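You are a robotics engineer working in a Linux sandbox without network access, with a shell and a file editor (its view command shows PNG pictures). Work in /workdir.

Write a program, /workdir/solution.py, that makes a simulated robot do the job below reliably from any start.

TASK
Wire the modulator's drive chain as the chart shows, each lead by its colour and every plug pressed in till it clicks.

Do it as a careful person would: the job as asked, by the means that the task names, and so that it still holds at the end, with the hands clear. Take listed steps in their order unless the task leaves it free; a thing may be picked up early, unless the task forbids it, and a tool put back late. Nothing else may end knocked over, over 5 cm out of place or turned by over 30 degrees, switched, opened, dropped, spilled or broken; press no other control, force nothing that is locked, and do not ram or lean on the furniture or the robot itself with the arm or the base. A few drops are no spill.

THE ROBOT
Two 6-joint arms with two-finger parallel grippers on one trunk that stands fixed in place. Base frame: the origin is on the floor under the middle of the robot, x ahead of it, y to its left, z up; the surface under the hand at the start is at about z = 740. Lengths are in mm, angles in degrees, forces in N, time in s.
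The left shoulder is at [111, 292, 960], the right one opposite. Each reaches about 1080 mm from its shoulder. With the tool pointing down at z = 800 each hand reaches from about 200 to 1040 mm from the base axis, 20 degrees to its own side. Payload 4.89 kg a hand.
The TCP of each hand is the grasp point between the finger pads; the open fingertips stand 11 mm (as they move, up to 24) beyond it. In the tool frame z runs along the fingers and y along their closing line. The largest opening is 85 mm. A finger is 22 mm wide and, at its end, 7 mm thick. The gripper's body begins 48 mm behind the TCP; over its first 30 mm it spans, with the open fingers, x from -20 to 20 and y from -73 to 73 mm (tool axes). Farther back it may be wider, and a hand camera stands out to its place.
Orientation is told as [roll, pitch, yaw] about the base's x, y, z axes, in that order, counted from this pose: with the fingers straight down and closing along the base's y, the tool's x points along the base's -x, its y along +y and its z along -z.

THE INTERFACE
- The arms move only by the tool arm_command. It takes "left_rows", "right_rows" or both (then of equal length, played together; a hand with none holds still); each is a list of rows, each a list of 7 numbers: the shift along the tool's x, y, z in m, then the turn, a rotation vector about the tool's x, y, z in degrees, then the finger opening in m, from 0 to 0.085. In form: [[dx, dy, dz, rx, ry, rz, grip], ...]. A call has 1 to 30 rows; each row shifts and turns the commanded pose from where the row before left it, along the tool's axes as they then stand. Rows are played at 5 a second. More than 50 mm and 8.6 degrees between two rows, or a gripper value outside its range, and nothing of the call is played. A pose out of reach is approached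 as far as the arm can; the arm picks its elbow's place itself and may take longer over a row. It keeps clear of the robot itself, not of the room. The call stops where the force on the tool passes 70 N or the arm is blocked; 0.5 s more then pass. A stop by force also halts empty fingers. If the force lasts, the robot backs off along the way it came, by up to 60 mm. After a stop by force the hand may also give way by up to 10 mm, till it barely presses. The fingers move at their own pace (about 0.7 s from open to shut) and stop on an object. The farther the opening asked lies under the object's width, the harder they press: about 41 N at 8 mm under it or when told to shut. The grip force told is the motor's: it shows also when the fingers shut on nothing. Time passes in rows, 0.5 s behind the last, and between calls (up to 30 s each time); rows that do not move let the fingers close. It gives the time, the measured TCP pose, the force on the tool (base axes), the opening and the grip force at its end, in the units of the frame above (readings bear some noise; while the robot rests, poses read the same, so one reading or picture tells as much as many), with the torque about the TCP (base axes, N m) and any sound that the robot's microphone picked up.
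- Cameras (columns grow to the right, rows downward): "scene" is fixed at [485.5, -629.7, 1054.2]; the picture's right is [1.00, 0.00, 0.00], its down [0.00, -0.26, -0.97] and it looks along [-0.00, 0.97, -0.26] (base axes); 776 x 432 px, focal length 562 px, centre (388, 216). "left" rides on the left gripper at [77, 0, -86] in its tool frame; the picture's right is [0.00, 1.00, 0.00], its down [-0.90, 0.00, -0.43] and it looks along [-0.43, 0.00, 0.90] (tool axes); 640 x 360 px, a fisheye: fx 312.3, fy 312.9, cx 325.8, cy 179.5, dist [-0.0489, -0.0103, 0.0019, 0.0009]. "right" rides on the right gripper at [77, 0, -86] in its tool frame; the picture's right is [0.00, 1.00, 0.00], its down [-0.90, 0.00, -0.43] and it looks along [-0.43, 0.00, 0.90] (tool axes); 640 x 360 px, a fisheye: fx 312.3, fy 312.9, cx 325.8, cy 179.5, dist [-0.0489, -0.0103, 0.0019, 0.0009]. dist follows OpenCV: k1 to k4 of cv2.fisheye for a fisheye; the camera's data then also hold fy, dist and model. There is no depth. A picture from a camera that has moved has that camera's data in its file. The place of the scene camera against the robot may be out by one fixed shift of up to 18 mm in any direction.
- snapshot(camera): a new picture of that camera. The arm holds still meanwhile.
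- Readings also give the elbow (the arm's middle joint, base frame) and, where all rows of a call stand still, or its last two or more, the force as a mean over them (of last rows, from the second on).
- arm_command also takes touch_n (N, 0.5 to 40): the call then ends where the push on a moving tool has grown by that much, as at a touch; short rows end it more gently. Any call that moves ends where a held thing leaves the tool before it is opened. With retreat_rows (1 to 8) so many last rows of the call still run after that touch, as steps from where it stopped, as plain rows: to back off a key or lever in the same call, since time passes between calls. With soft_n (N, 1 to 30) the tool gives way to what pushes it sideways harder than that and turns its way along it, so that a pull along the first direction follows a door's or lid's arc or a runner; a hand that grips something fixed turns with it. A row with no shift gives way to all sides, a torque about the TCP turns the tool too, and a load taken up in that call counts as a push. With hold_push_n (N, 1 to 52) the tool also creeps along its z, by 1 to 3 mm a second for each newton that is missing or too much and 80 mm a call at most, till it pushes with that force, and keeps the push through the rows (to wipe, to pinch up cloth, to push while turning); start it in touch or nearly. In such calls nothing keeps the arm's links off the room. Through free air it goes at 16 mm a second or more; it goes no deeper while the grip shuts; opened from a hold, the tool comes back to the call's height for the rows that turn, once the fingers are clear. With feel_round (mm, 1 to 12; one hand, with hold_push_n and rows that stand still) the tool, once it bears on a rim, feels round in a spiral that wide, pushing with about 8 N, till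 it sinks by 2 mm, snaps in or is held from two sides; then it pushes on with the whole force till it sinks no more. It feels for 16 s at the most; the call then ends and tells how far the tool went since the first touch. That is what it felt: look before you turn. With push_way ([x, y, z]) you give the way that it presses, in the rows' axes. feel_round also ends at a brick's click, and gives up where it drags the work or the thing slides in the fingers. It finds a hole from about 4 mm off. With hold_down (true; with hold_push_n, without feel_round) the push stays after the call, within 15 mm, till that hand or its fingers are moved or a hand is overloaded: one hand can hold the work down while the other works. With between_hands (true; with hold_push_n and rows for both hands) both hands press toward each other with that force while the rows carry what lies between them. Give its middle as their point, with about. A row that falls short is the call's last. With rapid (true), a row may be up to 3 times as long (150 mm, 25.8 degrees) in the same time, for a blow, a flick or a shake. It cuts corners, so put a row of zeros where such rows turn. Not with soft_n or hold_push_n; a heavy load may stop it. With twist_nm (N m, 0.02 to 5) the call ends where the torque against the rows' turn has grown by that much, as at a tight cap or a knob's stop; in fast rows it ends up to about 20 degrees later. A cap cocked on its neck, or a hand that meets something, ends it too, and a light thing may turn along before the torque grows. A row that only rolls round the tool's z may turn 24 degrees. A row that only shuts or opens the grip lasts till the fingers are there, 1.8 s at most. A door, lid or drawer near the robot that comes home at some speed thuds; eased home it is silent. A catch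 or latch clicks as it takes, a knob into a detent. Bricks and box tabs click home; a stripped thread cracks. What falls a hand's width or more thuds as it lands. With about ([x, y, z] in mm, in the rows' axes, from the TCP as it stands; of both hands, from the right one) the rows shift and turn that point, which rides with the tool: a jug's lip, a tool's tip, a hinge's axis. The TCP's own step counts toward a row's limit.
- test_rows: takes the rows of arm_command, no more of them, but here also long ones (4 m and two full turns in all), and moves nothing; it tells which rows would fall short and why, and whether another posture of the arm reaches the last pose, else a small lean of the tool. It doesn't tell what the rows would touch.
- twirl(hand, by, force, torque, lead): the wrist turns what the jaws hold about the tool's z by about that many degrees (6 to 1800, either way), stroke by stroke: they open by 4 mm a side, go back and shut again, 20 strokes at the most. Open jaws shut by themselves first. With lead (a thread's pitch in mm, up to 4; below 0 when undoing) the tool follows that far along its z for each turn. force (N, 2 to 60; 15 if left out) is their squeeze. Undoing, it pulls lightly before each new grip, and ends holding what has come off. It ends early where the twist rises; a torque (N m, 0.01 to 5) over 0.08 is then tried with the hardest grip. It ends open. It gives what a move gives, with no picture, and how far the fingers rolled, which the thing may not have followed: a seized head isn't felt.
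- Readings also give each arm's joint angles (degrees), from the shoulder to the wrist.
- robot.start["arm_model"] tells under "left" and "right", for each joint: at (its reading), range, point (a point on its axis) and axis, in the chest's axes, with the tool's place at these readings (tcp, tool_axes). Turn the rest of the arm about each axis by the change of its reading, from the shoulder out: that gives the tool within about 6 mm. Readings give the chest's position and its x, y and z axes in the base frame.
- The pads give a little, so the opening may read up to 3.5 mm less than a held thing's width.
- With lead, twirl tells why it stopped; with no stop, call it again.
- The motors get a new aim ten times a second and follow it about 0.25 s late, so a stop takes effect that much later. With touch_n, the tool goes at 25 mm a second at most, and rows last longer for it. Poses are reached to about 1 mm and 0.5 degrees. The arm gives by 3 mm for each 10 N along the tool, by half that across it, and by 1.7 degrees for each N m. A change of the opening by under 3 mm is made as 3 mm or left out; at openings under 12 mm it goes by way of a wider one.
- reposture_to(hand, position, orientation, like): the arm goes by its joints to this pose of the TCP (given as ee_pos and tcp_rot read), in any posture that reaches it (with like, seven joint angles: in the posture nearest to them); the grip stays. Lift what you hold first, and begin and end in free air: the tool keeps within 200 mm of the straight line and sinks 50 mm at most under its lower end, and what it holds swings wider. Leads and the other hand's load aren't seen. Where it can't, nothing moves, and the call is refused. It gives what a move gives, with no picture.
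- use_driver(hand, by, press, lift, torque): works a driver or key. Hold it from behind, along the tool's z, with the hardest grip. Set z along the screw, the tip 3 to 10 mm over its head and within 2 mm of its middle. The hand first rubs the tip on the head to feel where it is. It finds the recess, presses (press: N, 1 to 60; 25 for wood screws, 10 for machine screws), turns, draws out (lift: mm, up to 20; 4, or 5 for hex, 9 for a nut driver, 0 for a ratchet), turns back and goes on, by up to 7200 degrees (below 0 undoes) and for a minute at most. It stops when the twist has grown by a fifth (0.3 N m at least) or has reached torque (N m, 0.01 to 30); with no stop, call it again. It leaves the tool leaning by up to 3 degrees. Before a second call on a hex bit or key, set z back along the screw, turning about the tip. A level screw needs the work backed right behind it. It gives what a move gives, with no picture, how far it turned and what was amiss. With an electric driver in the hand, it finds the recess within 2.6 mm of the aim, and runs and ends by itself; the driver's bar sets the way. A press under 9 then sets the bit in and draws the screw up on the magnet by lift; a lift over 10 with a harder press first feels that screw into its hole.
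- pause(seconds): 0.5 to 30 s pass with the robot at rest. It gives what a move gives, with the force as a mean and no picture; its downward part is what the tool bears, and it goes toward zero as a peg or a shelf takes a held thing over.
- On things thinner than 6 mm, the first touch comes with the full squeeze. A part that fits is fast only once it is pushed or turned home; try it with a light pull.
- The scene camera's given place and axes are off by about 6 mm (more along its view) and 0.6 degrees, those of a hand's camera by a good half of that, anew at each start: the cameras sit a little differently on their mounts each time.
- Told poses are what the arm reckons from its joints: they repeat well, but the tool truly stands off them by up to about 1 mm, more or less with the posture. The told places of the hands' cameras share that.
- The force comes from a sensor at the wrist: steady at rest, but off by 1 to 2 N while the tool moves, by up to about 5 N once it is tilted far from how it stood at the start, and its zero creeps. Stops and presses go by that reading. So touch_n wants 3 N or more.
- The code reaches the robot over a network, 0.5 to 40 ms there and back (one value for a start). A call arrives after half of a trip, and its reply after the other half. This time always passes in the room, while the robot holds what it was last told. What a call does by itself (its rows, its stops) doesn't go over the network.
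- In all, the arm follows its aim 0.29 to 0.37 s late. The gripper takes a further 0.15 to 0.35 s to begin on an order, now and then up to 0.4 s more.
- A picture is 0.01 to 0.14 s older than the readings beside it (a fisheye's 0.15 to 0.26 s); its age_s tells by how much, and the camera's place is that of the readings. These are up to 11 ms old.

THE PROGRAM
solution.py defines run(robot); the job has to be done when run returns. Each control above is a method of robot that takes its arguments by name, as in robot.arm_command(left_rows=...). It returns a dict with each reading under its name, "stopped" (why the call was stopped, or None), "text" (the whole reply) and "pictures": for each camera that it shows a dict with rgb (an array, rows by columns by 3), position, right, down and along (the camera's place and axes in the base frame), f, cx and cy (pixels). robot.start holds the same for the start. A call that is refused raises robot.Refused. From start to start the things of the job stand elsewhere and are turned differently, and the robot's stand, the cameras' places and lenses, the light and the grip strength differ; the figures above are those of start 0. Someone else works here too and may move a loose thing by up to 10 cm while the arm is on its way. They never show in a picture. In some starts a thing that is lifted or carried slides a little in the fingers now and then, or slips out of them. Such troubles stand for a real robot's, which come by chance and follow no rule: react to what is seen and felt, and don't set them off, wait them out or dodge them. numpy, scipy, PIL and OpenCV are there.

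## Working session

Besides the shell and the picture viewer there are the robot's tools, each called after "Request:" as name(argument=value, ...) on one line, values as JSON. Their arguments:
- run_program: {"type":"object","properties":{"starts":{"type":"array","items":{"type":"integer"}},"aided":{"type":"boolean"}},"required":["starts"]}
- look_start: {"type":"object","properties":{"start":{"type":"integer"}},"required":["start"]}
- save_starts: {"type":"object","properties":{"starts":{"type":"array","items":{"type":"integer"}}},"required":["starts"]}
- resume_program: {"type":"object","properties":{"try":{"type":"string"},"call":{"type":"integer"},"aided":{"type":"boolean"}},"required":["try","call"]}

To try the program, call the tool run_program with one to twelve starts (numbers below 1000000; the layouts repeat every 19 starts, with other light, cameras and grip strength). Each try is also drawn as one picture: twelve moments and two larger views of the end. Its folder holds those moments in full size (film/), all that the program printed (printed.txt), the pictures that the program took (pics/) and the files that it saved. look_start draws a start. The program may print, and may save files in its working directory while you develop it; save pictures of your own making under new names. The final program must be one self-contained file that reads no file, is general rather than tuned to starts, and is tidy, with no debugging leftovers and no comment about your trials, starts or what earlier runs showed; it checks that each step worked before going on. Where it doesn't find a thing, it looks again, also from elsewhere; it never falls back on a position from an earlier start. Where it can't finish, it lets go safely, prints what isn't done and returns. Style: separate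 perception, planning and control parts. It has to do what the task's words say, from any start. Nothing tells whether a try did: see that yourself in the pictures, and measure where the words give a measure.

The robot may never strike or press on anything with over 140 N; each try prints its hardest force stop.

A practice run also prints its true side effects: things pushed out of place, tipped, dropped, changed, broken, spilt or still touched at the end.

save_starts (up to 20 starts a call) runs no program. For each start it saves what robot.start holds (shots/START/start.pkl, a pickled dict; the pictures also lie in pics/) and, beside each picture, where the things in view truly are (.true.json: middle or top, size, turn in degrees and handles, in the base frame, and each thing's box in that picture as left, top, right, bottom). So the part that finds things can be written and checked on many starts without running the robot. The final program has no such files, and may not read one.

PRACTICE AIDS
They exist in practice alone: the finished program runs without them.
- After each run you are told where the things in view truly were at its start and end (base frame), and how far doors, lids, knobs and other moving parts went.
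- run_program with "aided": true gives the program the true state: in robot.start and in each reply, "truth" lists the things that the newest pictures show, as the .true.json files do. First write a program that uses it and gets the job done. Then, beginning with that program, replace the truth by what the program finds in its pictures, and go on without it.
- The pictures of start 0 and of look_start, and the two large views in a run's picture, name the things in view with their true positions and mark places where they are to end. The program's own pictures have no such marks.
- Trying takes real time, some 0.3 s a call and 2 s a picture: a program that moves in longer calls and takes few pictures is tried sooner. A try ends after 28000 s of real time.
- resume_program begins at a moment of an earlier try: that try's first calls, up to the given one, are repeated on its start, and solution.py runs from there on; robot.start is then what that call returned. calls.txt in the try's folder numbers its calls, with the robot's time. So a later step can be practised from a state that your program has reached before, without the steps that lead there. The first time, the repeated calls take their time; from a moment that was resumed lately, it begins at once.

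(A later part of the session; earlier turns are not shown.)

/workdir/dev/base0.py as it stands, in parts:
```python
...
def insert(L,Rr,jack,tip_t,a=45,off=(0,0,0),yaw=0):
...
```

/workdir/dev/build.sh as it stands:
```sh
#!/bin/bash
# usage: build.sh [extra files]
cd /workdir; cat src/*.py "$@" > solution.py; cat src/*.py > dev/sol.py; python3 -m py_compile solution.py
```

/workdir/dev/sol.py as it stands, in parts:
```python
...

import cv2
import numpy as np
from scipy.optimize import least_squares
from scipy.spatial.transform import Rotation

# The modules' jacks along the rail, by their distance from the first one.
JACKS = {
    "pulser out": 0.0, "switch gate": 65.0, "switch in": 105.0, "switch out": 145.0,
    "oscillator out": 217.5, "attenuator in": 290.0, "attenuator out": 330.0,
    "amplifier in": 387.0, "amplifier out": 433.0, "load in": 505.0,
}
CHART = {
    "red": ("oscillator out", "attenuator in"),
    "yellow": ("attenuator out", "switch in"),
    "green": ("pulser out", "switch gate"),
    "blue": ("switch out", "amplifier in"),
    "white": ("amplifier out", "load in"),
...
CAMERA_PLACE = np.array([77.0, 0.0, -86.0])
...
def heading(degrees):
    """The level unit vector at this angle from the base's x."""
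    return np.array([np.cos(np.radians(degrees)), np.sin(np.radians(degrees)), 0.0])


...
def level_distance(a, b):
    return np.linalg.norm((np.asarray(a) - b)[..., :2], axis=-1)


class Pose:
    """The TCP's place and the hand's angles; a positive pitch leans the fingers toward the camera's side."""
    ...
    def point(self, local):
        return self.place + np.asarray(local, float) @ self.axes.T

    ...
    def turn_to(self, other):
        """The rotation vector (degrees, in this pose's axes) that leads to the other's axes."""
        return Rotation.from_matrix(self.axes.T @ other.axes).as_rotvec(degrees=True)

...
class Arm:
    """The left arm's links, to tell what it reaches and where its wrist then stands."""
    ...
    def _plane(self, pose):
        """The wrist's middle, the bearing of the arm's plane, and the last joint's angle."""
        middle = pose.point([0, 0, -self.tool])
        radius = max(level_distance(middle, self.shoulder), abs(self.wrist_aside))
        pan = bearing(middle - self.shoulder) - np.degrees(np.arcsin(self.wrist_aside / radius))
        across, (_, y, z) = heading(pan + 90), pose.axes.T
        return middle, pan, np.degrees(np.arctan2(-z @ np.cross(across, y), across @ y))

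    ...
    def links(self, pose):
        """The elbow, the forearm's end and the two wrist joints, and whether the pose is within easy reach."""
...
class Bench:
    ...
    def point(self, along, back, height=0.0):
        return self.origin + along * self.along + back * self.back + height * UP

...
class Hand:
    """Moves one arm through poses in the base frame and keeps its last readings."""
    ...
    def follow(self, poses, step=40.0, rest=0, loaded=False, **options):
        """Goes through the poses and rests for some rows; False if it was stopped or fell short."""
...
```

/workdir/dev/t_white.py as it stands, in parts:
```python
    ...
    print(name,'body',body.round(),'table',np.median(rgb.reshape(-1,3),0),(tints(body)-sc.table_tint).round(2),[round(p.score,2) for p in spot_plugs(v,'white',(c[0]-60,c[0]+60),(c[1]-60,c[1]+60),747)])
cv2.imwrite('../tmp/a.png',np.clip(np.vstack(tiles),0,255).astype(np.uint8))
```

```bash
cd /workdir && cat dev/load.py dev/t_plan2.py | head -120; for s in 3 11; do grep -n -B6 -A4 "robot's body" runs/014_start$s/log.txt | grep -v push | cut -c1-200 | head -40; done
```

```text
import sys,glob,json,pickle,re,os,numpy as np,cv2
sys.path.insert(0,'/workdir/dev'); from sol import *
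import sol; sol.note=lambda *a:None
class Run:
    def __init__(s,name):
        s.name=name; d=f'/workdir/runs/{name}'; s.start=int(name.split('start')[1])
        s.fs=sorted([f for f in glob.glob(d+'/pics/*.png') if not f.split('/')[-1].startswith('000_')],key=lambda f:int(f.split('/')[-1].split('_')[0]))
        s.shots={x['n']:x for x in pickle.load(open(d+'/shots.pkl','rb'))}; s.log=open(d+'/log.txt').read().split('\n')
        c=d+'/cal.pkl'
        if not os.path.exists(c):
            n=int(re.search(r' p(\d+) rail',''.join(s.log))[1])
            rough=find_jack_row([View(s.pic(k)) for k in range(1,n-6)])
            pickle.dump(calibrate([s.pic(k) for k in range(n-6,n+1)],rough),open(c,'wb'))
        s.mount,s.jacks=pickle.load(open(c,'rb'))
        s.arm=Arm(pickle.load(open(f'/workdir/shots/{s.start%19}/start.pkl','rb')))
    def pic(s,n):
        p=json.load(open(s.fs[n-1][:-4]+'.json')); p['rgb']=cv2.imread(s.fs[n-1])[...,::-1].copy(); return p
    def scout(s):
        class H: pass
        h=H(); sc=Scout(h,s.arm); sc.mount=s.mount; sc.bench=Bench(s.jacks,s.arm); sc.queue=[]
        def look_from(pose):
            n=sc.queue.pop(0); l=s.shots[n]['last']; r=l['left_tcp_rot']
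            h.pose=Pose(l['left_ee_pos'],r[1],r[2],r[0]); h.width=l['left_width']; h.picture=lambda:s.pic(n); sc.last=sc.look(); return sc.last
        sc.look_from=look_from; h.aim=Pose([500,400,1000],0,0); return sc
    def truth(s,ns):
        out={}
        for n in ns:
            for x in s.shots[n]['truth'] or []:
                if 'plug' in x['name']:
                    c=x['name'].split()[0]
                    if not any(np.linalg.norm(np.array(x['centre'])-y['centre'])<5 for y in out.get(c,[])): out.setdefault(c,[]).append(x)
        return out
    def surveys(s):
        prev=None
        for l in s.log:
            m=re.match(r't\d+ c\d+ p(\d+) (\w+)',l)
            if m and m[2]=='survey':
                n=int(m[1])
                if prev!=n-5: yield [n-2,n-1,n]
                prev=n
import sys,pickle,json,glob,numpy as np,time
sys.path.insert(0,'dev'); from sol import *
xy={0:(613,440),1:(663,440),2:(613,490),3:(613,540),4:(663,440),5:(663,440),6:(763,440),7:(763,440),8:(663,440),9:(663,440),10:(613,440),11:(563,490),12:(663,490),13:(663,440),14:(613,440),15:(663,440),16:(663,440),17:(763,440),18:(663,440)}
class NoSite:
    def __init__(s,p): s.plug=p; s.cord=[]
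    def crowding(s,*a): return 0
for s in range(19):
    st=pickle.load(open(f'shots/{s}/start.pkl','rb'))
    b=Bench(np.array([[xy[s][0],xy[s][1]-d,776.] for d in JACK_PLACES]),Arm(st))
    pl={}
    for f in glob.glob(f'shots/{s}/pics/*.true.json'):
        t=json.load(open(f)); t=t if isinstance(t,list) else t['things']
        for x in t:
            if 'plug' in x['name']: pl[(x['name'][0],tuple(x['centre']))]=x
    out=[]
    for (c,m),x in sorted(pl.items()):
        p=Plug(m,heading(x['yaw']-90)); g=first_with_room(b,NoSite(p),leaning_grasps(b,p),1)
        if g is None:
            t=time.time(); g=shifting_grasp(b,NoSite(p),lambda:0)
            out.append(f"{c}({b.local(p.middle)[0]:.0f},{b.local(p.middle)[1]:.0f},{bearing(-p.way):.0f}):"+('X' if g is None else f'p{g.pose.pitch:.0f} y{wrap(g.pose.yaw):.0f} c{g.cost:.0f}')+f' {time.time()-t:.1f}s')
    if out: print(s,' | '.join(out))
    if s in (0,3,6,11):
        g=Grasp(b.jacks['load in'],45.,0,24,14); held=g.lying_plug(g.pose).seen_from(g.pose)
        print('   ',[ (round(plugging_angles(b,n,-45,held.at(0),-18*b.side(n))[1])) for n in JACKS], [round(b.room(b.viewpoint(b.point(a,0,36),260.,-5,0,25),85)) for a in (70,255,440)])
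137-t683 c318 p63 RESULT g shifted
138-t691 c324 p66 survey {g:[[139 -173 41]], b:[[-39 -193 33] [-87 -215 32]], w:[[259 -188 17] [306 -168 23]]}
139-t701 c328 p68 inspect green [140.2 -172.5 9.0] 43.0 rise 1.19 0.87
140-t712 c332 p68 touch True 0.95 pitch 45.0 yaw 43.0 cost 0.00 14.0
141-t714 c334 p68 grip 13.6
142-t714 c335 p69 held -0.50 0.55
143:t723 c338 p69    ! None [left hand out of reach, approached as far as the arm can row 1 (row 1: the arm would meet the robot's body; short by 7.0 mm and 0.0 degrees)] None
144:t724 c339 p69    ! None [left hand out of reach, approached as far as the arm can row 1 (row 1: the arm would meet the robot's body; short by 15.0 mm and 0.0 degrees)] None
145-t724 c339 p69 RESULT g SETBACK: the hand didn't get there: None
146-t751 c351 p72 survey {g:[[74 -203 -32]], b:[[-87 -215 31] [-39 -192 31]], w:[[259 -187 21] [306 -168 23]]}
147-t767 c355 p73 grip 14.1
148-t770 c357 p73    ! None [] pop
--
164-t839 c389 p75 RESULT g1 ok
165-t853 c397 p78 survey {g:[[-11 -198 -54]], b:[[-87 -215 31] [-39 -192 34]], w:[[259 -188 19] [304 -169 20]]}
166-t863 c401 p80 inspect green [-11.2 -196.5 6.8] -54.7 rise -0.80 0.84
167-t874 c405 p80 touch True 0.87 pitch 45.0 yaw -54.7 cost 0.00 14.0
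168-t877 c407 p80 grip 14.1
169-t877 c408 p81 held 1.00 0.58
170:t886 c411 p81    ! None [left hand out of reach, approached as far as the arm can row 1 (row 1: the arm would meet the robot's body; short by 17.0 mm and 0.0 degrees)] None
171-t887 c412 p81 RESULT g SETBACK: the hand didn't get there: None
172-t914 c424 p84 survey {g:[[68 -203 -40]], b:[[-39 -193 33] [-87 -215 31]], w:[[259 -188 18] [306 -169 22]]}
173-t924 c428 p86 inspect green [67.5 -202.1 8.6] -41.2 rise 0.49 0.83
174-t934 c432 p86 touch True 0.91 pitch 45.0 yaw -41.2 cost 0.00 14.0
175-t937 c434 p86 grip 14.1
176-t937 c435 p87 held 1.00 0.52
177:t946 c438 p87    ! None [left hand out of reach, approached as far as the arm can row 1 (row 1: the arm would meet the robot's body; short by 13.0 mm and 0.0 degrees)] None
178:t947 c439 p87    ! None [left hand out of reach, approached as far as the arm can row 1 (row 1: the arm would meet the robot's body; short by 15.0 mm and 0.0 degrees)] None
179-t947 c439 p87 RESULT g SETBACK: the hand didn't get there: None
180-t972 c451 p90 survey {g:[[101 -196 -17]], b:[[-87 -215 31] [-39 -193 32]], w:[[260 -187 15] [306 -168 23]]}
181-t982 c455 p92 inspect green [102.0 -195.4 9.0] -18.0 rise 1.07 0.87
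182-t982 c455 p92 shift to [50.0 -185.0] -4.6
69-t466 c205 p49 RESULT y shifted
70-t474 c211 p52 survey {y:[[112 -188 14]], g:[[377 -145 -13] [429 -161 -15]], b:[[2 -224 -29] [-44 -197 -29]], w:[[311 -250 25] [264 -278 26]]}
71-t486 c215 p54 inspect yellow [111.7 -187.8 9.6] 12.6 rise -1.54 0.84
72-t494 c219 p54 touch False -0.12 pitch 43.5 yaw 12.6 cost 0.62 14.0
73-t496 c220 p54 grip 13.9
74-t496 c221 p55 held 0.50 0.65
75:t503 c223 p55    ! None [left hand out of reach, approached as far as the arm can row 13 (row 13: the arm would meet the robot's body; short by 11.0 mm and 7.0 degrees)] None
76-t503 c223 p55 RESULT y SETBACK: the hand didn't get there: None
77-t527 c235 p58 survey {y:[[154 -195 30]], g:[[377 -145 -13] [429 -161 -16]], b:[[-44 -196 -30] [2 -224 -29]], w:[[265 -279 25] [311 -250 27]]}
78-t539 c239 p60 inspect yellow [154.1 -195.1 7.9] 29.8 rise -2.0 0.83
79-t539 c239 p60 shift to [110.0 -185.0] -358.5
--
82-t564 c251 p61 RESULT y shifted
83-t571 c257 p64 survey {y:[[108 -184 6]], g:[[429 -161 -16] [377 -145 -13]], b:[[2 -224 -29] [-44 -197 -29]], w:[[310 -251 35] [264 -279 31]]}
84-t583 c261 p66 inspect yellow [108.8 -182.9 8.5] 6.6 rise -1.83 0.83
85-t592 c265 p66 touch True 0.90 pitch 45.0 yaw 6.6 cost 0.00 14.0
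86-t594 c267 p66 grip 13.9
87-t594 c268 p67 held 0.00 0.69
88:t601 c270 p67    ! None [left hand out of reach, approached as far as the arm can row 13 (row 13: the arm would meet the robot's body; short by 4.0 mm and 3.0 degrees)] None
89-t601 c270 p67 RESULT y SETBACK: the hand didn't get there: None
90-t626 c282 p70 survey {y:[[102 -194 17]], g:[[377 -145 -13] [429 -161 -16]], b:[[2 -224 -29] [-44 -197 -29]], w:[[265 -278 25] [311 -250 26]]}
91-t643 c286 p71 grip 13.9
92-t646 c288 p71    ! None [] pop
--
112-t768 c342 p79 RESULT y shifted
113-t776 c348 p82 survey {y:[[110 -184 4]], g:[[377 -145 -13] [429 -160 -16]], b:[[2 -224 -29] [-44 -197 -30]], w:[[265 -279 23] [310 -250 26]]}
114-t787 c352 p84 inspect yellow [110.4 -183.2 8.1] 3.8 rise -1.97 0.80
115-t796 c356 p84 touch True 0.98 pitch 45.0 yaw 3.8 cost 0.00 14.0
116-t799 c358 p84 grip 13.6
117-t799 c359 p85 held 0.50 0.65
118:t806 c361 p85    ! None [left hand out of reach, approached as far as the arm can row 13 (row 13: the arm would meet the robot's body; short by 3.0 mm and 2.0 degrees)] None
119-t806 c361 p85 RESULT y SETBACK: the hand didn't get there: None
120-t831 c373 p88 survey {y:[[107 -193 11]], g:[[429 -161 -16] [377 -145 -13]], b:[[2 -224 -29] [-44 -197 -30]], w:[[265 -279 22] [310 -251 35]]}
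121-t842 c377 p90 inspect green [428.9 -160.1 8.0] -16.9 rise 1.37 0.84
122-t851 c381 p90 touch True 0.95 pitch 45.0 yaw -16.9 cost 0.00 14.0
--
145-t932 c417 p93 RESULT g1 P
146-t945 c425 p96 survey {y:[[107 -193 10]], g:[[-65 -152 -62]], b:[[2 -224 -30] [-44 -197 -28]], w:[[310 -250 26] [265 -279 32]]}
147-t957 c429 p98 inspect green [-64.9 -150.9 10.0] -60.8 rise 8.0 0.64
148-t968 c433 p98 touch False -0.28 pitch 53.0 yaw -60.8 cost 3.2 14.0
```

```bash
cd /workdir && cat > dev/reach.py <<'EOF'


def run(robot):
    import pickle
    hand = Hand(robot, "left"); Hand(robot, "right").follow([Pose([380, -560, 1080], 0, 0)])
    hand.follow([Pose([600, 400, 950], 0, 0)], rest=2)
    out = []
    for pitch in (-60, -45, -25, 0, 22, 45):
        for yaw in (-85, -40, 0, 40, 85):
            for y, z in ((420, 790), (420, 900), (420, 1020), (420, 1150), (220, 860), (600, 860)):
                poses = [Pose([600, y, z], pitch, yaw)] + [Pose([x, y, z], pitch, yaw) for x in np.arange(560, 199, -13.0)]
                rows = [[*map(float, a.axes.T @ (b.place - a.place) / 1000.0), *map(float, a.turn_to(b)), 0.02] for a, b in zip([hand.aim, *poses], poses)]
                try:
                    r = robot.test_rows(left_rows=rows)
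                    out.append((pitch, yaw, y, z, r["text"]))
                except Exception as e:
                    out.append((pitch, yaw, y, z, "ERR " + str(e)))
    pickle.dump(out, open("reach.pkl", "wb"))
    print(out[31][4][:600])
EOF
dev/build.sh dev/reach.py
```

```text
(no output)
```

Request:
run_program(starts=[11], aided=true)

```text
start 11: the program ran to its end; ended at 10 s after 182 calls; force stops 0; side effects: none; picture: runs/015_start11/film.png
truly, at the start (base frame, mm): blue coax lead middle [440.0, 461.0, 743.0]; blue coax plug middle [367.0, 534.0, 747.0], turned -120.0 degrees; blue coax plug middle [340.0, 488.0, 747.0], turned -120.0 degrees; red coax lead middle [493.0, 368.0, 756.0]; red coax plug middle [435.0, 409.0, 747.0], turned -64.0 degrees; red coax plug middle [460.0, 361.0, 747.0], turned -63.0 degrees; white coax lead middle [384.0, 255.0, 743.0]; white coax plug middle [285.0, 226.0, 747.0], turned -58.0 degrees; white coax plug middle [314.0, 180.0, 747.0], turned -58.0 degrees; green coax lead middle [479.0, 106.0, 742.0]; green coax plug middle [419.0, 112.0, 747.0], turned -107.0 degrees; green coax plug middle [403.0, 61.0, 747.0], turned -107.0 degrees; yellow coax lead middle [444.0, -30.0, 748.0]; yellow coax plug middle [407.0, -8.0, 747.0], turned -95.0 degrees; yellow coax plug middle [403.0, -59.0, 747.0], turned -95.0 degrees; slotted holder middle [448.0, -140.0, 757.0], turned -90.0 degrees
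truly, at the end (base frame, mm): blue coax lead middle [440.0, 461.0, 743.0]; blue coax plug middle [367.0, 534.0, 747.0], turned -120.0 degrees; blue coax plug middle [340.0, 488.0, 747.0], turned -120.0 degrees; red coax lead middle [493.0, 368.0, 756.0]; red coax plug middle [435.0, 409.0, 747.0], turned -64.0 degrees; red coax plug middle [460.0, 361.0, 747.0], turned -63.0 degrees; white coax lead middle [384.0, 255.0, 743.0]; white coax plug middle [285.0, 226.0, 747.0], turned -58.0 degrees; white coax plug middle [314.0, 180.0, 747.0], turned -58.0 degrees; green coax lead middle [479.0, 106.0, 742.0]; green coax plug middle [419.0, 112.0, 747.0], turned -107.0 degrees; green coax plug middle [403.0, 61.0, 747.0], turned -107.0 degrees; yellow coax lead middle [444.0, -30.0, 748.0]; yellow coax plug middle [407.0, -8.0, 747.0], turned -95.0 degrees; yellow coax plug middle [403.0, -59.0, 747.0], turned -95.0 degrees; wiring chart middle [770.0, 282.0, 873.0], turned -80.0 degrees
left hand would fall short: row 22, 23, 24, 25, 26, 27, 28, 29 (row 22: the arm would meet the robot's body; short by 7.0 mm and 0.0 degrees; no clear posture reaches the last pose from here)
```

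```bash
cd /workdir && cat > dev/t_reach.py <<'EOF'
import sys,pickle,re,numpy as np
sys.path.insert(0,'dev'); from sol import *
st=pickle.load(open('shots/11/start.pkl','rb')); arm=Arm(st); print(arm.shoulder,arm.upper,arm.fore,arm.wrist,arm.tool,arm.fore_aside,arm.wrist_aside)
xs=[600]+list(np.arange(560,199,-13.))
for p,yw,y,z,t in pickle.load(open('runs/015_start11/reach.pkl','rb')):
    m=re.search(r'\(row (\d+): ([^;]*);',t)
    if not m: s='all ok'; k=len(xs)-1
    else: k=int(m[1])-1; s=m[2][:32]
    pose=Pose([xs[k],y,z],p,yw); L,e=arm.links(pose)
    mid,pan,tw=arm._plane(pose); root=arm.shoulder+arm.fore_aside*heading(pan+90)
    if k<len(xs)-1 and (e or '-v' in sys.argv): print(p,yw,y,z,'x',xs[k],'easy',e,'stretch %.0f mid %.0f midz %.0f jt %.0f tw %.0f'%(np.linalg.norm(L[1]-root),level_distance(mid,arm.shoulder),mid[2],level_distance(L[2],arm.shoulder),tw),s)
EOF
python3 dev/t_reach.py | head -90
```

```text
[ 60.1 420.  959.9] 425.0002898822947 391.9276055043298 99.99870999999999 242.1160399999999 -6.955200000000009 -133.99232000000006
-60 -85 420 900 x 300.0 easy True stretch 263 mid 305 midz 1021 jt 257 tw -167 the arm would meet the robot's b
-60 0 420 790 x 534.0 easy True stretch 217 mid 264 midz 911 jt 218 tw -16 the arm would meet the robot's b
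-60 40 420 790 x 443.0 easy True stretch 207 mid 260 midz 911 jt 211 tw 23 the arm would meet the robot's b
-60 40 220 860 x 417.0 easy True stretch 269 mid 388 midz 981 jt 300 tw 70 the arm would meet the robot's b
-45 -85 420 900 x 300.0 easy True stretch 248 mid 282 midz 1071 jt 219 tw -158 the arm would meet the robot's b
-45 -85 420 1020 x 274.0 easy True stretch 335 mid 262 midz 1191 jt 202 tw -163 the arm would meet the robot's b
-25 -85 420 900 x 287.0 easy True stretch 222 mid 241 midz 1119 jt 171 tw -147 the arm would meet the robot's b
-25 -85 420 1020 x 261.0 easy True stretch 327 mid 217 midz 1239 jt 155 tw -153 the arm would meet the robot's b
-25 0 420 1020 x 365.0 easy True stretch 253 mid 203 midz 1239 jt 146 tw -39 the arm would meet the robot's b
0 -85 420 900 x 261.0 easy True stretch 189 mid 201 midz 1142 jt 143 tw -127 the arm would meet the robot's b
0 -85 420 1020 x 261.0 easy True stretch 306 mid 201 midz 1262 jt 143 tw -127 the arm would meet the robot's b
0 -40 420 900 x 261.0 easy True stretch 189 mid 201 midz 1142 jt 143 tw -82 the arm would meet the robot's b
0 -40 420 1020 x 261.0 easy True stretch 306 mid 201 midz 1262 jt 143 tw -82 the arm would meet the robot's b
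0 0 420 900 x 261.0 easy True stretch 189 mid 201 midz 1142 jt 143 tw -42 the arm would meet the robot's b
0 0 420 1020 x 261.0 easy True stretch 306 mid 201 midz 1262 jt 143 tw -42 the arm would meet the robot's b
0 40 420 900 x 274.0 easy True stretch 194 mid 214 midz 1142 jt 150 tw 1 the arm would meet the robot's b
0 40 420 1020 x 261.0 easy True stretch 306 mid 201 midz 1262 jt 143 tw -2 the arm would meet the robot's b
0 85 420 900 x 261.0 easy True stretch 189 mid 201 midz 1142 jt 143 tw 43 the arm would meet the robot's b
0 85 420 1020 x 261.0 easy True stretch 306 mid 201 midz 1262 jt 143 tw 43 the arm would meet the robot's b
22 40 420 900 x 222.0 easy True stretch 227 mid 239 midz 1124 jt 170 tw -8 the arm would meet the robot's b
22 85 420 900 x 261.0 easy True stretch 218 mid 228 midz 1124 jt 161 tw 24 the arm would meet the robot's b
22 85 420 1020 x 248.0 easy True stretch 328 mid 216 midz 1244 jt 154 tw 20 the arm would meet the robot's b
45 85 420 790 x 248.0 easy True stretch 172 mid 265 midz 961 jt 206 tw 10 the arm would meet the robot's b
45 85 420 900 x 274.0 easy True stretch 254 mid 285 midz 1071 jt 224 tw 15 the arm would meet the robot's b
45 85 420 1020 x 261.0 easy True stretch 344 mid 275 midz 1191 jt 215 tw 13 the arm would meet the robot's b
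```

```bash
cd /workdir && cat > dev/t_reach2.py <<'EOF'
import sys,pickle,re,numpy as np
sys.path.insert(0,'dev'); from sol import *
st=pickle.load(open('shots/11/start.pkl','rb')); arm=Arm(st)
xs=[600]+list(np.arange(560,199,-13.))
good=[];bad=[]
def feat(pose):
    L,e=arm.links(pose); mid,pan,tw=arm._plane(pose); root=arm.shoulder+arm.fore_aside*heading(pan+90)
    a=heading(pan); f=lambda p:((p-arm.shoulder)@a,(p-arm.shoulder)[2])
    up=L[0]-root; 
    def dseg(p): 
        t=np.clip((p-root)@up/(up@up),0,1); return np.linalg.norm(p-root-t*up)
    return dict(stretch=np.linalg.norm(L[1]-root),mid=f(mid)[0],midz=f(mid)[1],jt=f(L[2])[0],jtz=f(L[2])[1],tw=tw,dup=dseg(L[1]),el=f(L[0])[0],elz=f(L[0])[1],tcp=f(pose.place)[0],cam=level_distance(pose.point(CAMERA_PLACE),arm.shoulder))
for p,yw,y,z,t in pickle.load(open('runs/015_start11/reach.pkl','rb')):
    m=re.search(r'\(row (\d+): ([^;]*);',t)
    k=int(m[1])-1 if m else len(xs)
    for j in range(k): good.append(((p,yw,y,z,xs[j]),feat(Pose([xs[j],y,z],p,yw))))
    if m and k>0: bad.append(((p,yw,y,z,xs[k]),feat(Pose([xs[k],y,z],p,yw)),m[2][:25]))
import matplotlib; matplotlib.use('Agg'); import matplotlib.pyplot as plt
fig,ax=plt.subplots(1,2,figsize=(14,7))
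for a,(kx,ky) in zip(ax,(('jt','jtz'),('mid','midz'))):
    a.plot([g[1][kx] for g in good],[g[1][ky] for g in good],'g.',ms=2)
    for b in bad:
        a.plot(b[1][kx],b[1][ky],'rx' if 'meet' in b[2] else 'b+'); a.text(b[1][kx],b[1][ky],f'{b[0][0]},{b[0][1]}',fontsize=6)
    a.set_xlabel(kx); a.set_xlim(-50,350); a.grid()
plt.tight_layout(); plt.savefig('tmp/a.png',dpi=100); print(set(b[2] for b in bad))
EOF
python3 dev/t_reach2.py
```

```text
Traceback (most recent call last):
  File "/workdir/dev/t_reach2.py", line 18, in <module>
    import matplotlib; matplotlib.use('Agg'); import matplotlib.pyplot as plt
    ^^^^^^^^^^^^^^^^^
ModuleNotFoundError: No module named 'matplotlib'
```

View /workdir/tmp/a.png

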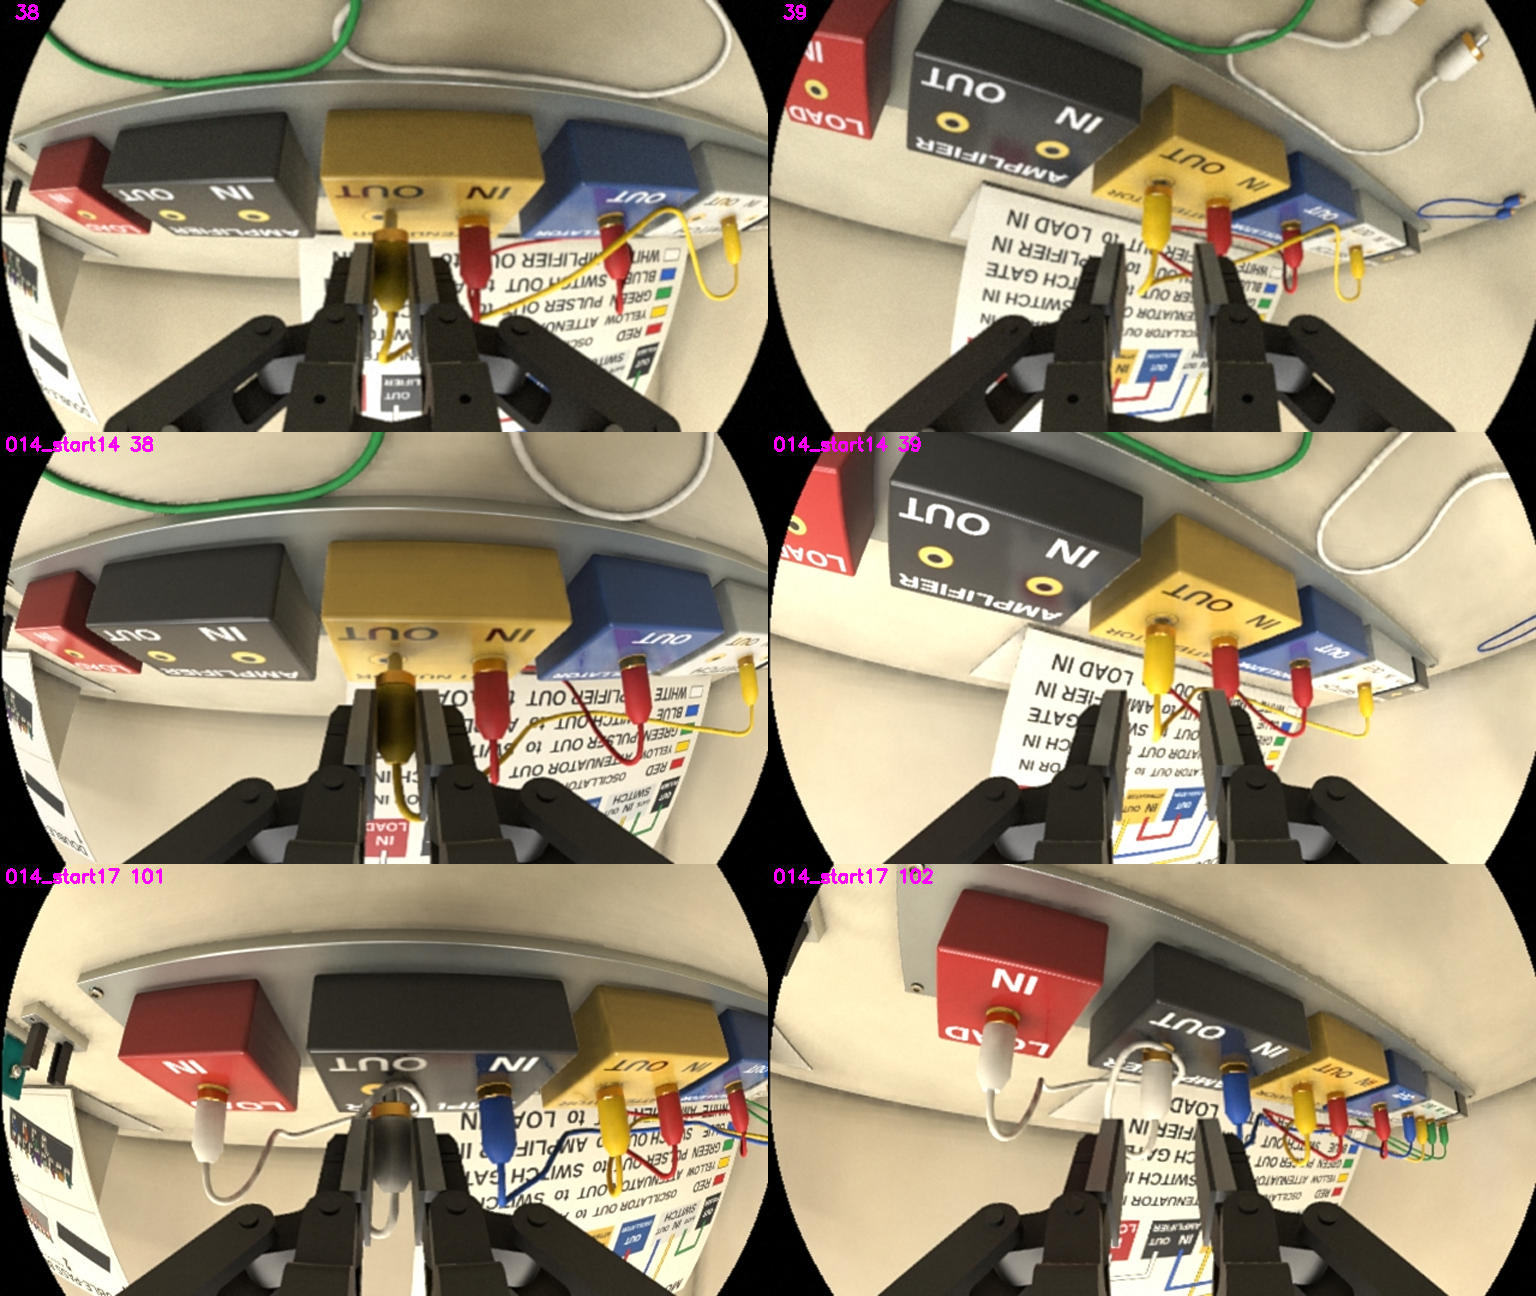

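```bash
cd /workdir && python3 - <<'EOF'
s=open('dev/t_reach2.py').read().split('import matplotlib')[0]
s+='''
import cv2
ims=[]
for kx,ky in (('jt','jtz'),('mid','midz')):
    im=np.full((750,600,3),255,np.uint8); P=lambda f:(int((f[kx]+50)*1.5),int((360-f[ky])*1.5))
    for v in range(-100,400,50):
        cv2.line(im,(int((v+50)*1.5),0),(int((v+50)*1.5),750),(220,220,220)); cv2.putText(im,str(v),(int((v+50)*1.5),745),0,.4,(0,0,0))
        cv2.line(im,(0,int((360-v)*1.5)),(600,int((360-v)*1.5)),(220,220,220)); cv2.putText(im,str(v),(0,int((360-v)*1.5)),0,.4,(0,0,0))
    for g in good: cv2.circle(im,P(g[1]),1,(0,160,0),-1)
    for b in bad:
        cv2.circle(im,P(b[1]),3,(0,0,255) if 'meet' in b[2] else (255,0,0),-1)
    ims.append(im)
cv2.imwrite('tmp/a.png',np.hstack(ims)); print(set(b[2] for b in bad))
for b in bad:
    if b[1]['mid']>165: print(b[0],{k:round(v) for k,v in b[1].items()})
'''
open('dev/t_reach2.py','w').write(s)
EOF
python3 dev/t_reach2.py
```

```text
{"the arm can't take that p", 'joint 6 at its end (1 is ', 'the arm would meet the ro'}
(-60, -85, 420, 790, np.float64(235.0)) {'stretch': 177, 'mid': 224, 'midz': -49, 'jt': 173, 'jtz': 37, 'tw': -174, 'dup': 163, 'el': 79, 'elz': 418, 'tcp': 18, 'cam': 200}
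(-60, -85, 420, 900, np.float64(300.0)) {'stretch': 263, 'mid': 273, 'midz': 61, 'jt': 220, 'jtz': 145, 'tw': -167, 'dup': 238, 'el': -59, 'elz': 421, 'tcp': 84, 'cam': 256}
(-60, -85, 420, 1020, np.float64(287.0)) {'stretch': 339, 'mid': 263, 'midz': 181, 'jt': 210, 'jtz': 266, 'tw': -168, 'dup': 295, 'el': -161, 'elz': 393, 'tcp': 70, 'cam': 244}
(-60, -85, 420, 1150, np.float64(209.0)) {'stretch': 427, 'mid': 207, 'midz': 311, 'jt': 157, 'jtz': 398, 'tw': -178, 'dup': 349, 'el': -233, 'elz': 355, 'tcp': -2, 'cam': 179}
(-60, -85, 220, 860, np.float64(300.0)) {'stretch': 139, 'mid': 177, 'midz': 21, 'jt': 105, 'jtz': 91, 'tw': -144, 'dup': 128, 'el': -130, 'elz': 405, 'tcp': 58, 'cam': 246}
(-60, -85, 600, 860, np.float64(222.0)) {'stretch': 359, 'mid': 392, 'midz': 21, 'jt': 342, 'jtz': 108, 'tw': -177, 'dup': 308, 'el': 97, 'elz': 414, 'tcp': 184, 'cam': 330}
(-60, -40, 420, 790, np.float64(456.0)) {'stretch': 141, 'mid': 236, 'midz': -49, 'jt': 140, 'jtz': -22, 'tw': -108, 'dup': 130, 'el': 224, 'elz': 361, 'tcp': 201, 'cam': 318}
(-60, -40, 420, 900, np.float64(391.0)) {'stretch': 153, 'mid': 171, 'midz': 61, 'jt': 92, 'jtz': 122, 'tw': -135, 'dup': 141, 'el': -214, 'elz': 367, 'tcp': 77, 'cam': 255}
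(-60, -40, 220, 860, np.float64(456.0)) {'stretch': 139, 'mid': 204, 'midz': 21, 'jt': 131, 'jtz': -47, 'tw': -38, 'dup': 128, 'el': 289, 'elz': 312, 'tcp': 316, 'cam': 335}
(-60, 0, 420, 790, np.float64(534.0)) {'stretch': 217, 'mid': 228, 'midz': -49, 'jt': 172, 'jtz': -132, 'tw': -16, 'dup': 199, 'el': 372, 'elz': 205, 'tcp': 408, 'cam': 361}
(-60, 0, 420, 900, np.float64(508.0)) {'stretch': 141, 'mid': 197, 'midz': 61, 'jt': 140, 'jtz': -21, 'tw': -19, 'dup': 130, 'el': 222, 'elz': 362, 'tcp': 370, 'cam': 335}
(-60, 0, 220, 860, np.float64(391.0)) {'stretch': 152, 'mid': 192, 'midz': 21, 'jt': 138, 'jtz': -63, 'tw': 12, 'dup': 140, 'el': 313, 'elz': 287, 'tcp': 383, 'cam': 296}
(-60, 0, 600, 860, np.float64(456.0)) {'stretch': 132, 'mid': 222, 'midz': 21, 'jt': 130, 'jtz': -19, 'tw': -62, 'dup': 121, 'el': 224, 'elz': 361, 'tcp': 275, 'cam': 335}
(-60, 40, 420, 790, np.float64(443.0)) {'stretch': 207, 'mid': 223, 'midz': -49, 'jt': 162, 'jtz': -129, 'tw': 23, 'dup': 190, 'el': 374, 'elz': 201, 'tcp': 383, 'cam': 305}
(-60, 40, 420, 900, np.float64(417.0)) {'stretch': 138, 'mid': 197, 'midz': 61, 'jt': 136, 'jtz': -19, 'tw': 23, 'dup': 127, 'el': 218, 'elz': 365, 'tcp': 357, 'cam': 280}
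(-60, 40, 420, 1020, np.float64(391.0)) {'stretch': 150, 'mid': 171, 'midz': 181, 'jt': 111, 'jtz': 101, 'tw': 23, 'dup': 138, 'el': -143, 'elz': 400, 'tcp': 331, 'cam': 255}
(-60, 40, 220, 860, np.float64(417.0)) {'stretch': 269, 'mid': 364, 'midz': 21, 'jt': 269, 'jtz': -9, 'tw': 70, 'dup': 242, 'el': 198, 'elz': 376, 'tcp': 403, 'cam': 384}
(-60, 40, 600, 860, np.float64(443.0)) {'stretch': 148, 'mid': 183, 'midz': 21, 'jt': 133, 'jtz': -65, 'tw': -4, 'dup': 136, 'el': 321, 'elz': 278, 'tcp': 391, 'cam': 315}
(-60, 85, 420, 790, np.float64(248.0)) {'stretch': 143, 'mid': 233, 'midz': -49, 'jt': 143, 'jtz': -6, 'tw': 120, 'dup': 132, 'el': 181, 'elz': 384, 'tcp': 175, 'cam': 211}
(-60, 85, 420, 900, np.float64(209.0)) {'stretch': 165, 'mid': 207, 'midz': 61, 'jt': 121, 'jtz': 112, 'tw': 126, 'dup': 152, 'el': -146, 'elz': 399, 'tcp': 135, 'cam': 179}
(-60, 85, 600, 860, np.float64(326.0)) {'stretch': 143, 'mid': 210, 'midz': 21, 'jt': 135, 'jtz': -45, 'tw': 40, 'dup': 131, 'el': 281, 'elz': 318, 'tcp': 318, 'cam': 265}
(-45, -85, 420, 790, np.float64(235.0)) {'stretch': 139, 'mid': 192, 'midz': 1, 'jt': 120, 'jtz': 71, 'tw': -171, 'dup': 128, 'el': -56, 'elz': 421, 'tcp': 25, 'cam': 201}
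(-45, -85, 420, 900, np.float64(300.0)) {'stretch': 248, 'mid': 248, 'midz': 111, 'jt': 173, 'jtz': 177, 'tw': -158, 'dup': 225, 'el': -151, 'elz': 397, 'tcp': 99, 'cam': 257}
(-45, -85, 420, 1020, np.float64(274.0)) {'stretch': 335, 'mid': 225, 'midz': 231, 'jt': 151, 'jtz': 299, 'tw': -163, 'dup': 292, 'el': -237, 'elz': 353, 'tcp': 68, 'cam': 234}
(-45, -85, 420, 1150, np.float64(209.0)) {'stretch': 443, 'mid': 171, 'midz': 361, 'jt': 100, 'jtz': 432, 'tw': -176, 'dup': 357, 'el': -277, 'elz': 323, 'tcp': 0, 'cam': 180}
(-45, -85, 220, 860, np.float64(313.0)) {'stretch': 150, 'mid': 199, 'midz': 71, 'jt': 105, 'jtz': 106, 'tw': -120, 'dup': 138, 'el': -162, 'elz': 393, 'tcp': 135, 'cam': 257}
(-45, -85, 600, 860, np.float64(209.0)) {'stretch': 314, 'mid': 351, 'midz': 71, 'jt': 280, 'jtz': 142, 'tw': -176, 'dup': 277, 'el': 9, 'elz': 425, 'tcp': 180, 'cam': 326}
(-45, -40, 420, 790, np.float64(443.0)) {'stretch': 140, 'mid': 240, 'midz': 1, 'jt': 140, 'jtz': 6, 'tw': -94, 'dup': 129, 'el': 149, 'elz': 398, 'tcp': 232, 'cam': 304}
(-45, -40, 220, 860, np.float64(430.0)) {'stretch': 134, 'mid': 217, 'midz': 71, 'jt': 132, 'jtz': 18, 'tw': -41, 'dup': 123, 'el': 114, 'elz': 410, 'tcp': 325, 'cam': 308}
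(-45, 0, 420, 790, np.float64(482.0)) {'stretch': 150, 'mid': 212, 'midz': 1, 'jt': 136, 'jtz': -63, 'tw': -24, 'dup': 138, 'el': 315, 'elz': 285, 'tcp': 357, 'cam': 307}
(-45, 0, 420, 900, np.float64(482.0)) {'stretch': 143, 'mid': 212, 'midz': 111, 'jt': 136, 'jtz': 47, 'tw': -24, 'dup': 132, 'el': 29, 'elz': 424, 'tcp': 357, 'cam': 307}
(-45, 0, 220, 860, np.float64(378.0)) {'stretch': 136, 'mid': 209, 'midz': 71, 'jt': 136, 'jtz': 3, 'tw': 15, 'dup': 125, 'el': 159, 'elz': 394, 'tcp': 369, 'cam': 285}
(-45, 0, 600, 860, np.float64(430.0)) {'stretch': 143, 'mid': 232, 'midz': 71, 'jt': 137, 'jtz': 42, 'tw': -66, 'dup': 132, 'el': 44, 'elz': 423, 'tcp': 285, 'cam': 312}
(-45, 40, 420, 790, np.float64(417.0)) {'stretch': 149, 'mid': 212, 'midz': 1, 'jt': 136, 'jtz': -63, 'tw': 25, 'dup': 138, 'el': 314, 'elz': 286, 'tcp': 355, 'cam': 279}
(-45, 40, 420, 900, np.float64(417.0)) {'stretch': 144, 'mid': 212, 'midz': 111, 'jt': 136, 'jtz': 47, 'tw': 25, 'dup': 132, 'el': 27, 'elz': 424, 'tcp': 355, 'cam': 279}
(-45, 40, 600, 860, np.float64(430.0)) {'stretch': 138, 'mid': 210, 'midz': 71, 'jt': 138, 'jtz': 1, 'tw': -6, 'dup': 127, 'el': 164, 'elz': 392, 'tcp': 379, 'cam': 301}
(-45, 85, 420, 790, np.float64(287.0)) {'stretch': 137, 'mid': 237, 'midz': 1, 'jt': 137, 'jtz': 9, 'tw': 96, 'dup': 126, 'el': 142, 'elz': 401, 'tcp': 224, 'cam': 245}
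(-45, 85, 420, 900, np.float64(222.0)) {'stretch': 149, 'mid': 181, 'midz': 111, 'jt': 82, 'jtz': 125, 'tw': 101, 'dup': 137, 'el': -237, 'elz': 353, 'tcp': 158, 'cam': 190}
(-45, 85, 600, 860, np.float64(339.0)) {'stretch': 144, 'mid': 228, 'midz': 71, 'jt': 142, 'jtz': 19, 'tw': 43, 'dup': 132, 'el': 112, 'elz': 410, 'tcp': 332, 'cam': 277}
(-25, -85, 420, 790, np.float64(300.0)) {'stretch': 146, 'mid': 214, 'midz': 50, 'jt': 120, 'jtz': 84, 'tw': -144, 'dup': 135, 'el': -88, 'elz': 416, 'tcp': 135, 'cam': 254}
(-25, -85, 420, 900, np.float64(287.0)) {'stretch': 222, 'mid': 200, 'midz': 160, 'jt': 106, 'jtz': 195, 'tw': -147, 'dup': 203, 'el': -259, 'elz': 337, 'tcp': 117, 'cam': 242}
(-25, -85, 420, 1020, np.float64(261.0)) {'stretch': 327, 'mid': 171, 'midz': 280, 'jt': 79, 'jtz': 317, 'tw': -153, 'dup': 286, 'el': -312, 'elz': 288, 'tcp': 82, 'cam': 219}
(-25, -85, 220, 860, np.float64(274.0)) {'stretch': 150, 'mid': 184, 'midz': 120, 'jt': 84, 'jtz': 124, 'tw': -96, 'dup': 138, 'el': -232, 'elz': 356, 'tcp': 174, 'cam': 225}
(-25, -40, 420, 790, np.float64(391.0)) {'stretch': 132, 'mid': 224, 'midz': 50, 'jt': 124, 'jtz': 46, 'tw': -85, 'dup': 121, 'el': 22, 'elz': 424, 'tcp': 232, 'cam': 259}
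(-25, -40, 220, 860, np.float64(339.0)) {'stretch': 137, 'mid': 201, 'midz': 120, 'jt': 107, 'jtz': 86, 'tw': -37, 'dup': 126, 'el': -115, 'elz': 409, 'tcp': 279, 'cam': 238}
(-25, 0, 420, 790, np.float64(430.0)) {'stretch': 139, 'mid': 232, 'midz': 50, 'jt': 139, 'jtz': 12, 'tw': -28, 'dup': 128, 'el': 132, 'elz': 404, 'tcp': 320, 'cam': 264}
(-25, 0, 420, 900, np.float64(378.0)) {'stretch': 146, 'mid': 169, 'midz': 160, 'jt': 75, 'jtz': 125, 'tw': -36, 'dup': 134, 'el': -251, 'elz': 343, 'tcp': 249, 'cam': 212}
(-25, 0, 220, 860, np.float64(313.0)) {'stretch': 144, 'mid': 211, 'midz': 120, 'jt': 120, 'jtz': 80, 'tw': 19, 'dup': 132, 'el': -78, 'elz': 418, 'tcp': 307, 'cam': 248}
(-25, 0, 600, 860, np.float64(313.0)) {'stretch': 148, 'mid': 193, 'midz': 120, 'jt': 93, 'jtz': 115, 'tw': -84, 'dup': 136, 'el': -202, 'elz': 374, 'tcp': 202, 'cam': 232}
(-25, 40, 420, 790, np.float64(404.0)) {'stretch': 147, 'mid': 238, 'midz': 50, 'jt': 146, 'jtz': 10, 'tw': 23, 'dup': 135, 'el': 137, 'elz': 402, 'tcp': 332, 'cam': 271}
(-25, 40, 420, 900, np.float64(352.0)) {'stretch': 148, 'mid': 179, 'midz': 160, 'jt': 87, 'jtz': 119, 'tw': 19, 'dup': 136, 'el': -219, 'elz': 364, 'tcp': 275, 'cam': 221}
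(-25, 40, 600, 860, np.float64(352.0)) {'stretch': 136, 'mid': 202, 'midz': 120, 'jt': 110, 'jtz': 80, 'tw': -20, 'dup': 125, 'el': -94, 'elz': 414, 'tcp': 297, 'cam': 238}
(-25, 85, 420, 790, np.float64(313.0)) {'stretch': 134, 'mid': 228, 'midz': 50, 'jt': 128, 'jtz': 39, 'tw': 76, 'dup': 123, 'el': 46, 'elz': 422, 'tcp': 251, 'cam': 266}
(-25, 85, 600, 860, np.float64(300.0)) {'stretch': 138, 'mid': 204, 'midz': 120, 'jt': 111, 'jtz': 83, 'tw': 30, 'dup': 127, 'el': -102, 'elz': 413, 'tcp': 290, 'cam': 242}
(0, -85, 420, 790, np.float64(313.0)) {'stretch': 135, 'mid': 214, 'midz': 72, 'jt': 114, 'jtz': 72, 'tw': -117, 'dup': 124, 'el': -67, 'elz': 420, 'tcp': 214, 'cam': 258}
(0, -40, 420, 790, np.float64(326.0)) {'stretch': 148, 'mid': 230, 'midz': 72, 'jt': 130, 'jtz': 72, 'tw': -70, 'dup': 137, 'el': -46, 'elz': 422, 'tcp': 230, 'cam': 213}
(0, 0, 420, 790, np.float64(313.0)) {'stretch': 135, 'mid': 214, 'midz': 72, 'jt': 114, 'jtz': 72, 'tw': -32, 'dup': 124, 'el': -67, 'elz': 420, 'tcp': 214, 'cam': 176}
(0, 40, 420, 790, np.float64(326.0)) {'stretch': 148, 'mid': 230, 'midz': 72, 'jt': 130, 'jtz': 72, 'tw': 10, 'dup': 137, 'el': -46, 'elz': 422, 'tcp': 230, 'cam': 213}
(0, 40, 420, 900, np.float64(274.0)) {'stretch': 194, 'mid': 167, 'midz': 182, 'jt': 67, 'jtz': 182, 'tw': 1, 'dup': 179, 'el': -310, 'elz': 291, 'tcp': 167, 'cam': 163}
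(0, 85, 420, 790, np.float64(313.0)) {'stretch': 135, 'mid': 214, 'midz': 72, 'jt': 114, 'jtz': 72, 'tw': 53, 'dup': 124, 'el': -67, 'elz': 420, 'tcp': 214, 'cam': 258}
(22, -85, 420, 790, np.float64(300.0)) {'stretch': 137, 'mid': 227, 'midz': 55, 'jt': 127, 'jtz': 51, 'tw': -96, 'dup': 126, 'el': 11, 'elz': 425, 'tcp': 236, 'cam': 240}
(22, -85, 600, 860, np.float64(274.0)) {'stretch': 140, 'mid': 198, 'midz': 125, 'jt': 103, 'jtz': 95, 'tw': -143, 'dup': 129, 'el': -142, 'elz': 400, 'tcp': 269, 'cam': 304}
(22, -40, 420, 790, np.float64(235.0)) {'stretch': 137, 'mid': 213, 'midz': 55, 'jt': 115, 'jtz': 75, 'tw': -57, 'dup': 126, 'el': -74, 'elz': 418, 'tcp': 166, 'cam': 147}
(22, 0, 420, 790, np.float64(222.0)) {'stretch': 148, 'mid': 214, 'midz': 55, 'jt': 120, 'jtz': 87, 'tw': -30, 'dup': 136, 'el': -97, 'elz': 414, 'tcp': 137, 'cam': 123}
(22, 0, 420, 900, np.float64(209.0)) {'stretch': 222, 'mid': 199, 'midz': 165, 'jt': 104, 'jtz': 196, 'tw': -32, 'dup': 203, 'el': -263, 'elz': 334, 'tcp': 123, 'cam': 110}
(22, 40, 420, 790, np.float64(235.0)) {'stretch': 151, 'mid': 213, 'midz': 55, 'jt': 120, 'jtz': 92, 'tw': -5, 'dup': 139, 'el': -108, 'elz': 411, 'tcp': 122, 'cam': 147}
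(22, 40, 420, 900, np.float64(222.0)) {'stretch': 227, 'mid': 197, 'midz': 165, 'jt': 105, 'jtz': 202, 'tw': -8, 'dup': 208, 'el': -265, 'elz': 332, 'tcp': 108, 'cam': 134}
(22, 85, 420, 790, np.float64(287.0)) {'stretch': 147, 'mid': 213, 'midz': 55, 'jt': 118, 'jtz': 87, 'tw': 30, 'dup': 135, 'el': -99, 'elz': 413, 'tcp': 136, 'cam': 227}
(22, 85, 420, 900, np.float64(261.0)) {'stretch': 218, 'mid': 184, 'midz': 165, 'jt': 90, 'jtz': 199, 'tw': 24, 'dup': 200, 'el': -284, 'elz': 316, 'tcp': 102, 'cam': 201}
(22, 85, 420, 1020, np.float64(248.0)) {'stretch': 328, 'mid': 169, 'midz': 285, 'jt': 75, 'jtz': 320, 'tw': 20, 'dup': 288, 'el': -315, 'elz': 285, 'tcp': 85, 'cam': 189}
(22, 85, 220, 860, np.float64(235.0)) {'stretch': 149, 'mid': 166, 'midz': 125, 'jt': 66, 'jtz': 134, 'tw': 76, 'dup': 137, 'el': -278, 'elz': 322, 'tcp': 145, 'cam': 294}
(45, -85, 420, 790, np.float64(261.0)) {'stretch': 145, 'mid': 240, 'midz': 1, 'jt': 143, 'jtz': 25, 'tw': -70, 'dup': 134, 'el': 96, 'elz': 414, 'tcp': 198, 'cam': 202}
(45, -85, 420, 900, np.float64(209.0)) {'stretch': 170, 'mid': 195, 'midz': 111, 'jt': 99, 'jtz': 139, 'tw': -67, 'dup': 157, 'el': -224, 'elz': 361, 'tcp': 146, 'cam': 150}
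(45, -85, 600, 860, np.float64(313.0)) {'stretch': 144, 'mid': 232, 'midz': 71, 'jt': 141, 'jtz': 30, 'tw': -126, 'dup': 133, 'el': 81, 'elz': 417, 'tcp': 310, 'cam': 307}
(45, 85, 420, 790, np.float64(248.0)) {'stretch': 172, 'mid': 229, 'midz': 1, 'jt': 157, 'jtz': 71, 'tw': 10, 'dup': 159, 'el': -11, 'elz': 425, 'tcp': 63, 'cam': 189}
(45, 85, 420, 900, np.float64(274.0)) {'stretch': 254, 'mid': 252, 'midz': 111, 'jt': 179, 'jtz': 180, 'tw': 15, 'dup': 230, 'el': -146, 'elz': 399, 'tcp': 91, 'cam': 215}
(45, 85, 420, 1020, np.float64(261.0)) {'stretch': 344, 'mid': 240, 'midz': 231, 'jt': 168, 'jtz': 300, 'tw': 13, 'dup': 299, 'el': -219, 'elz': 364, 'tcp': 77, 'cam': 202}
(45, 85, 220, 860, np.float64(261.0)) {'stretch': 148, 'mid': 172, 'midz': 71, 'jt': 85, 'jtz': 121, 'tw': 45, 'dup': 136, 'el': -226, 'elz': 360, 'tcp': 73, 'cam': 279}
```

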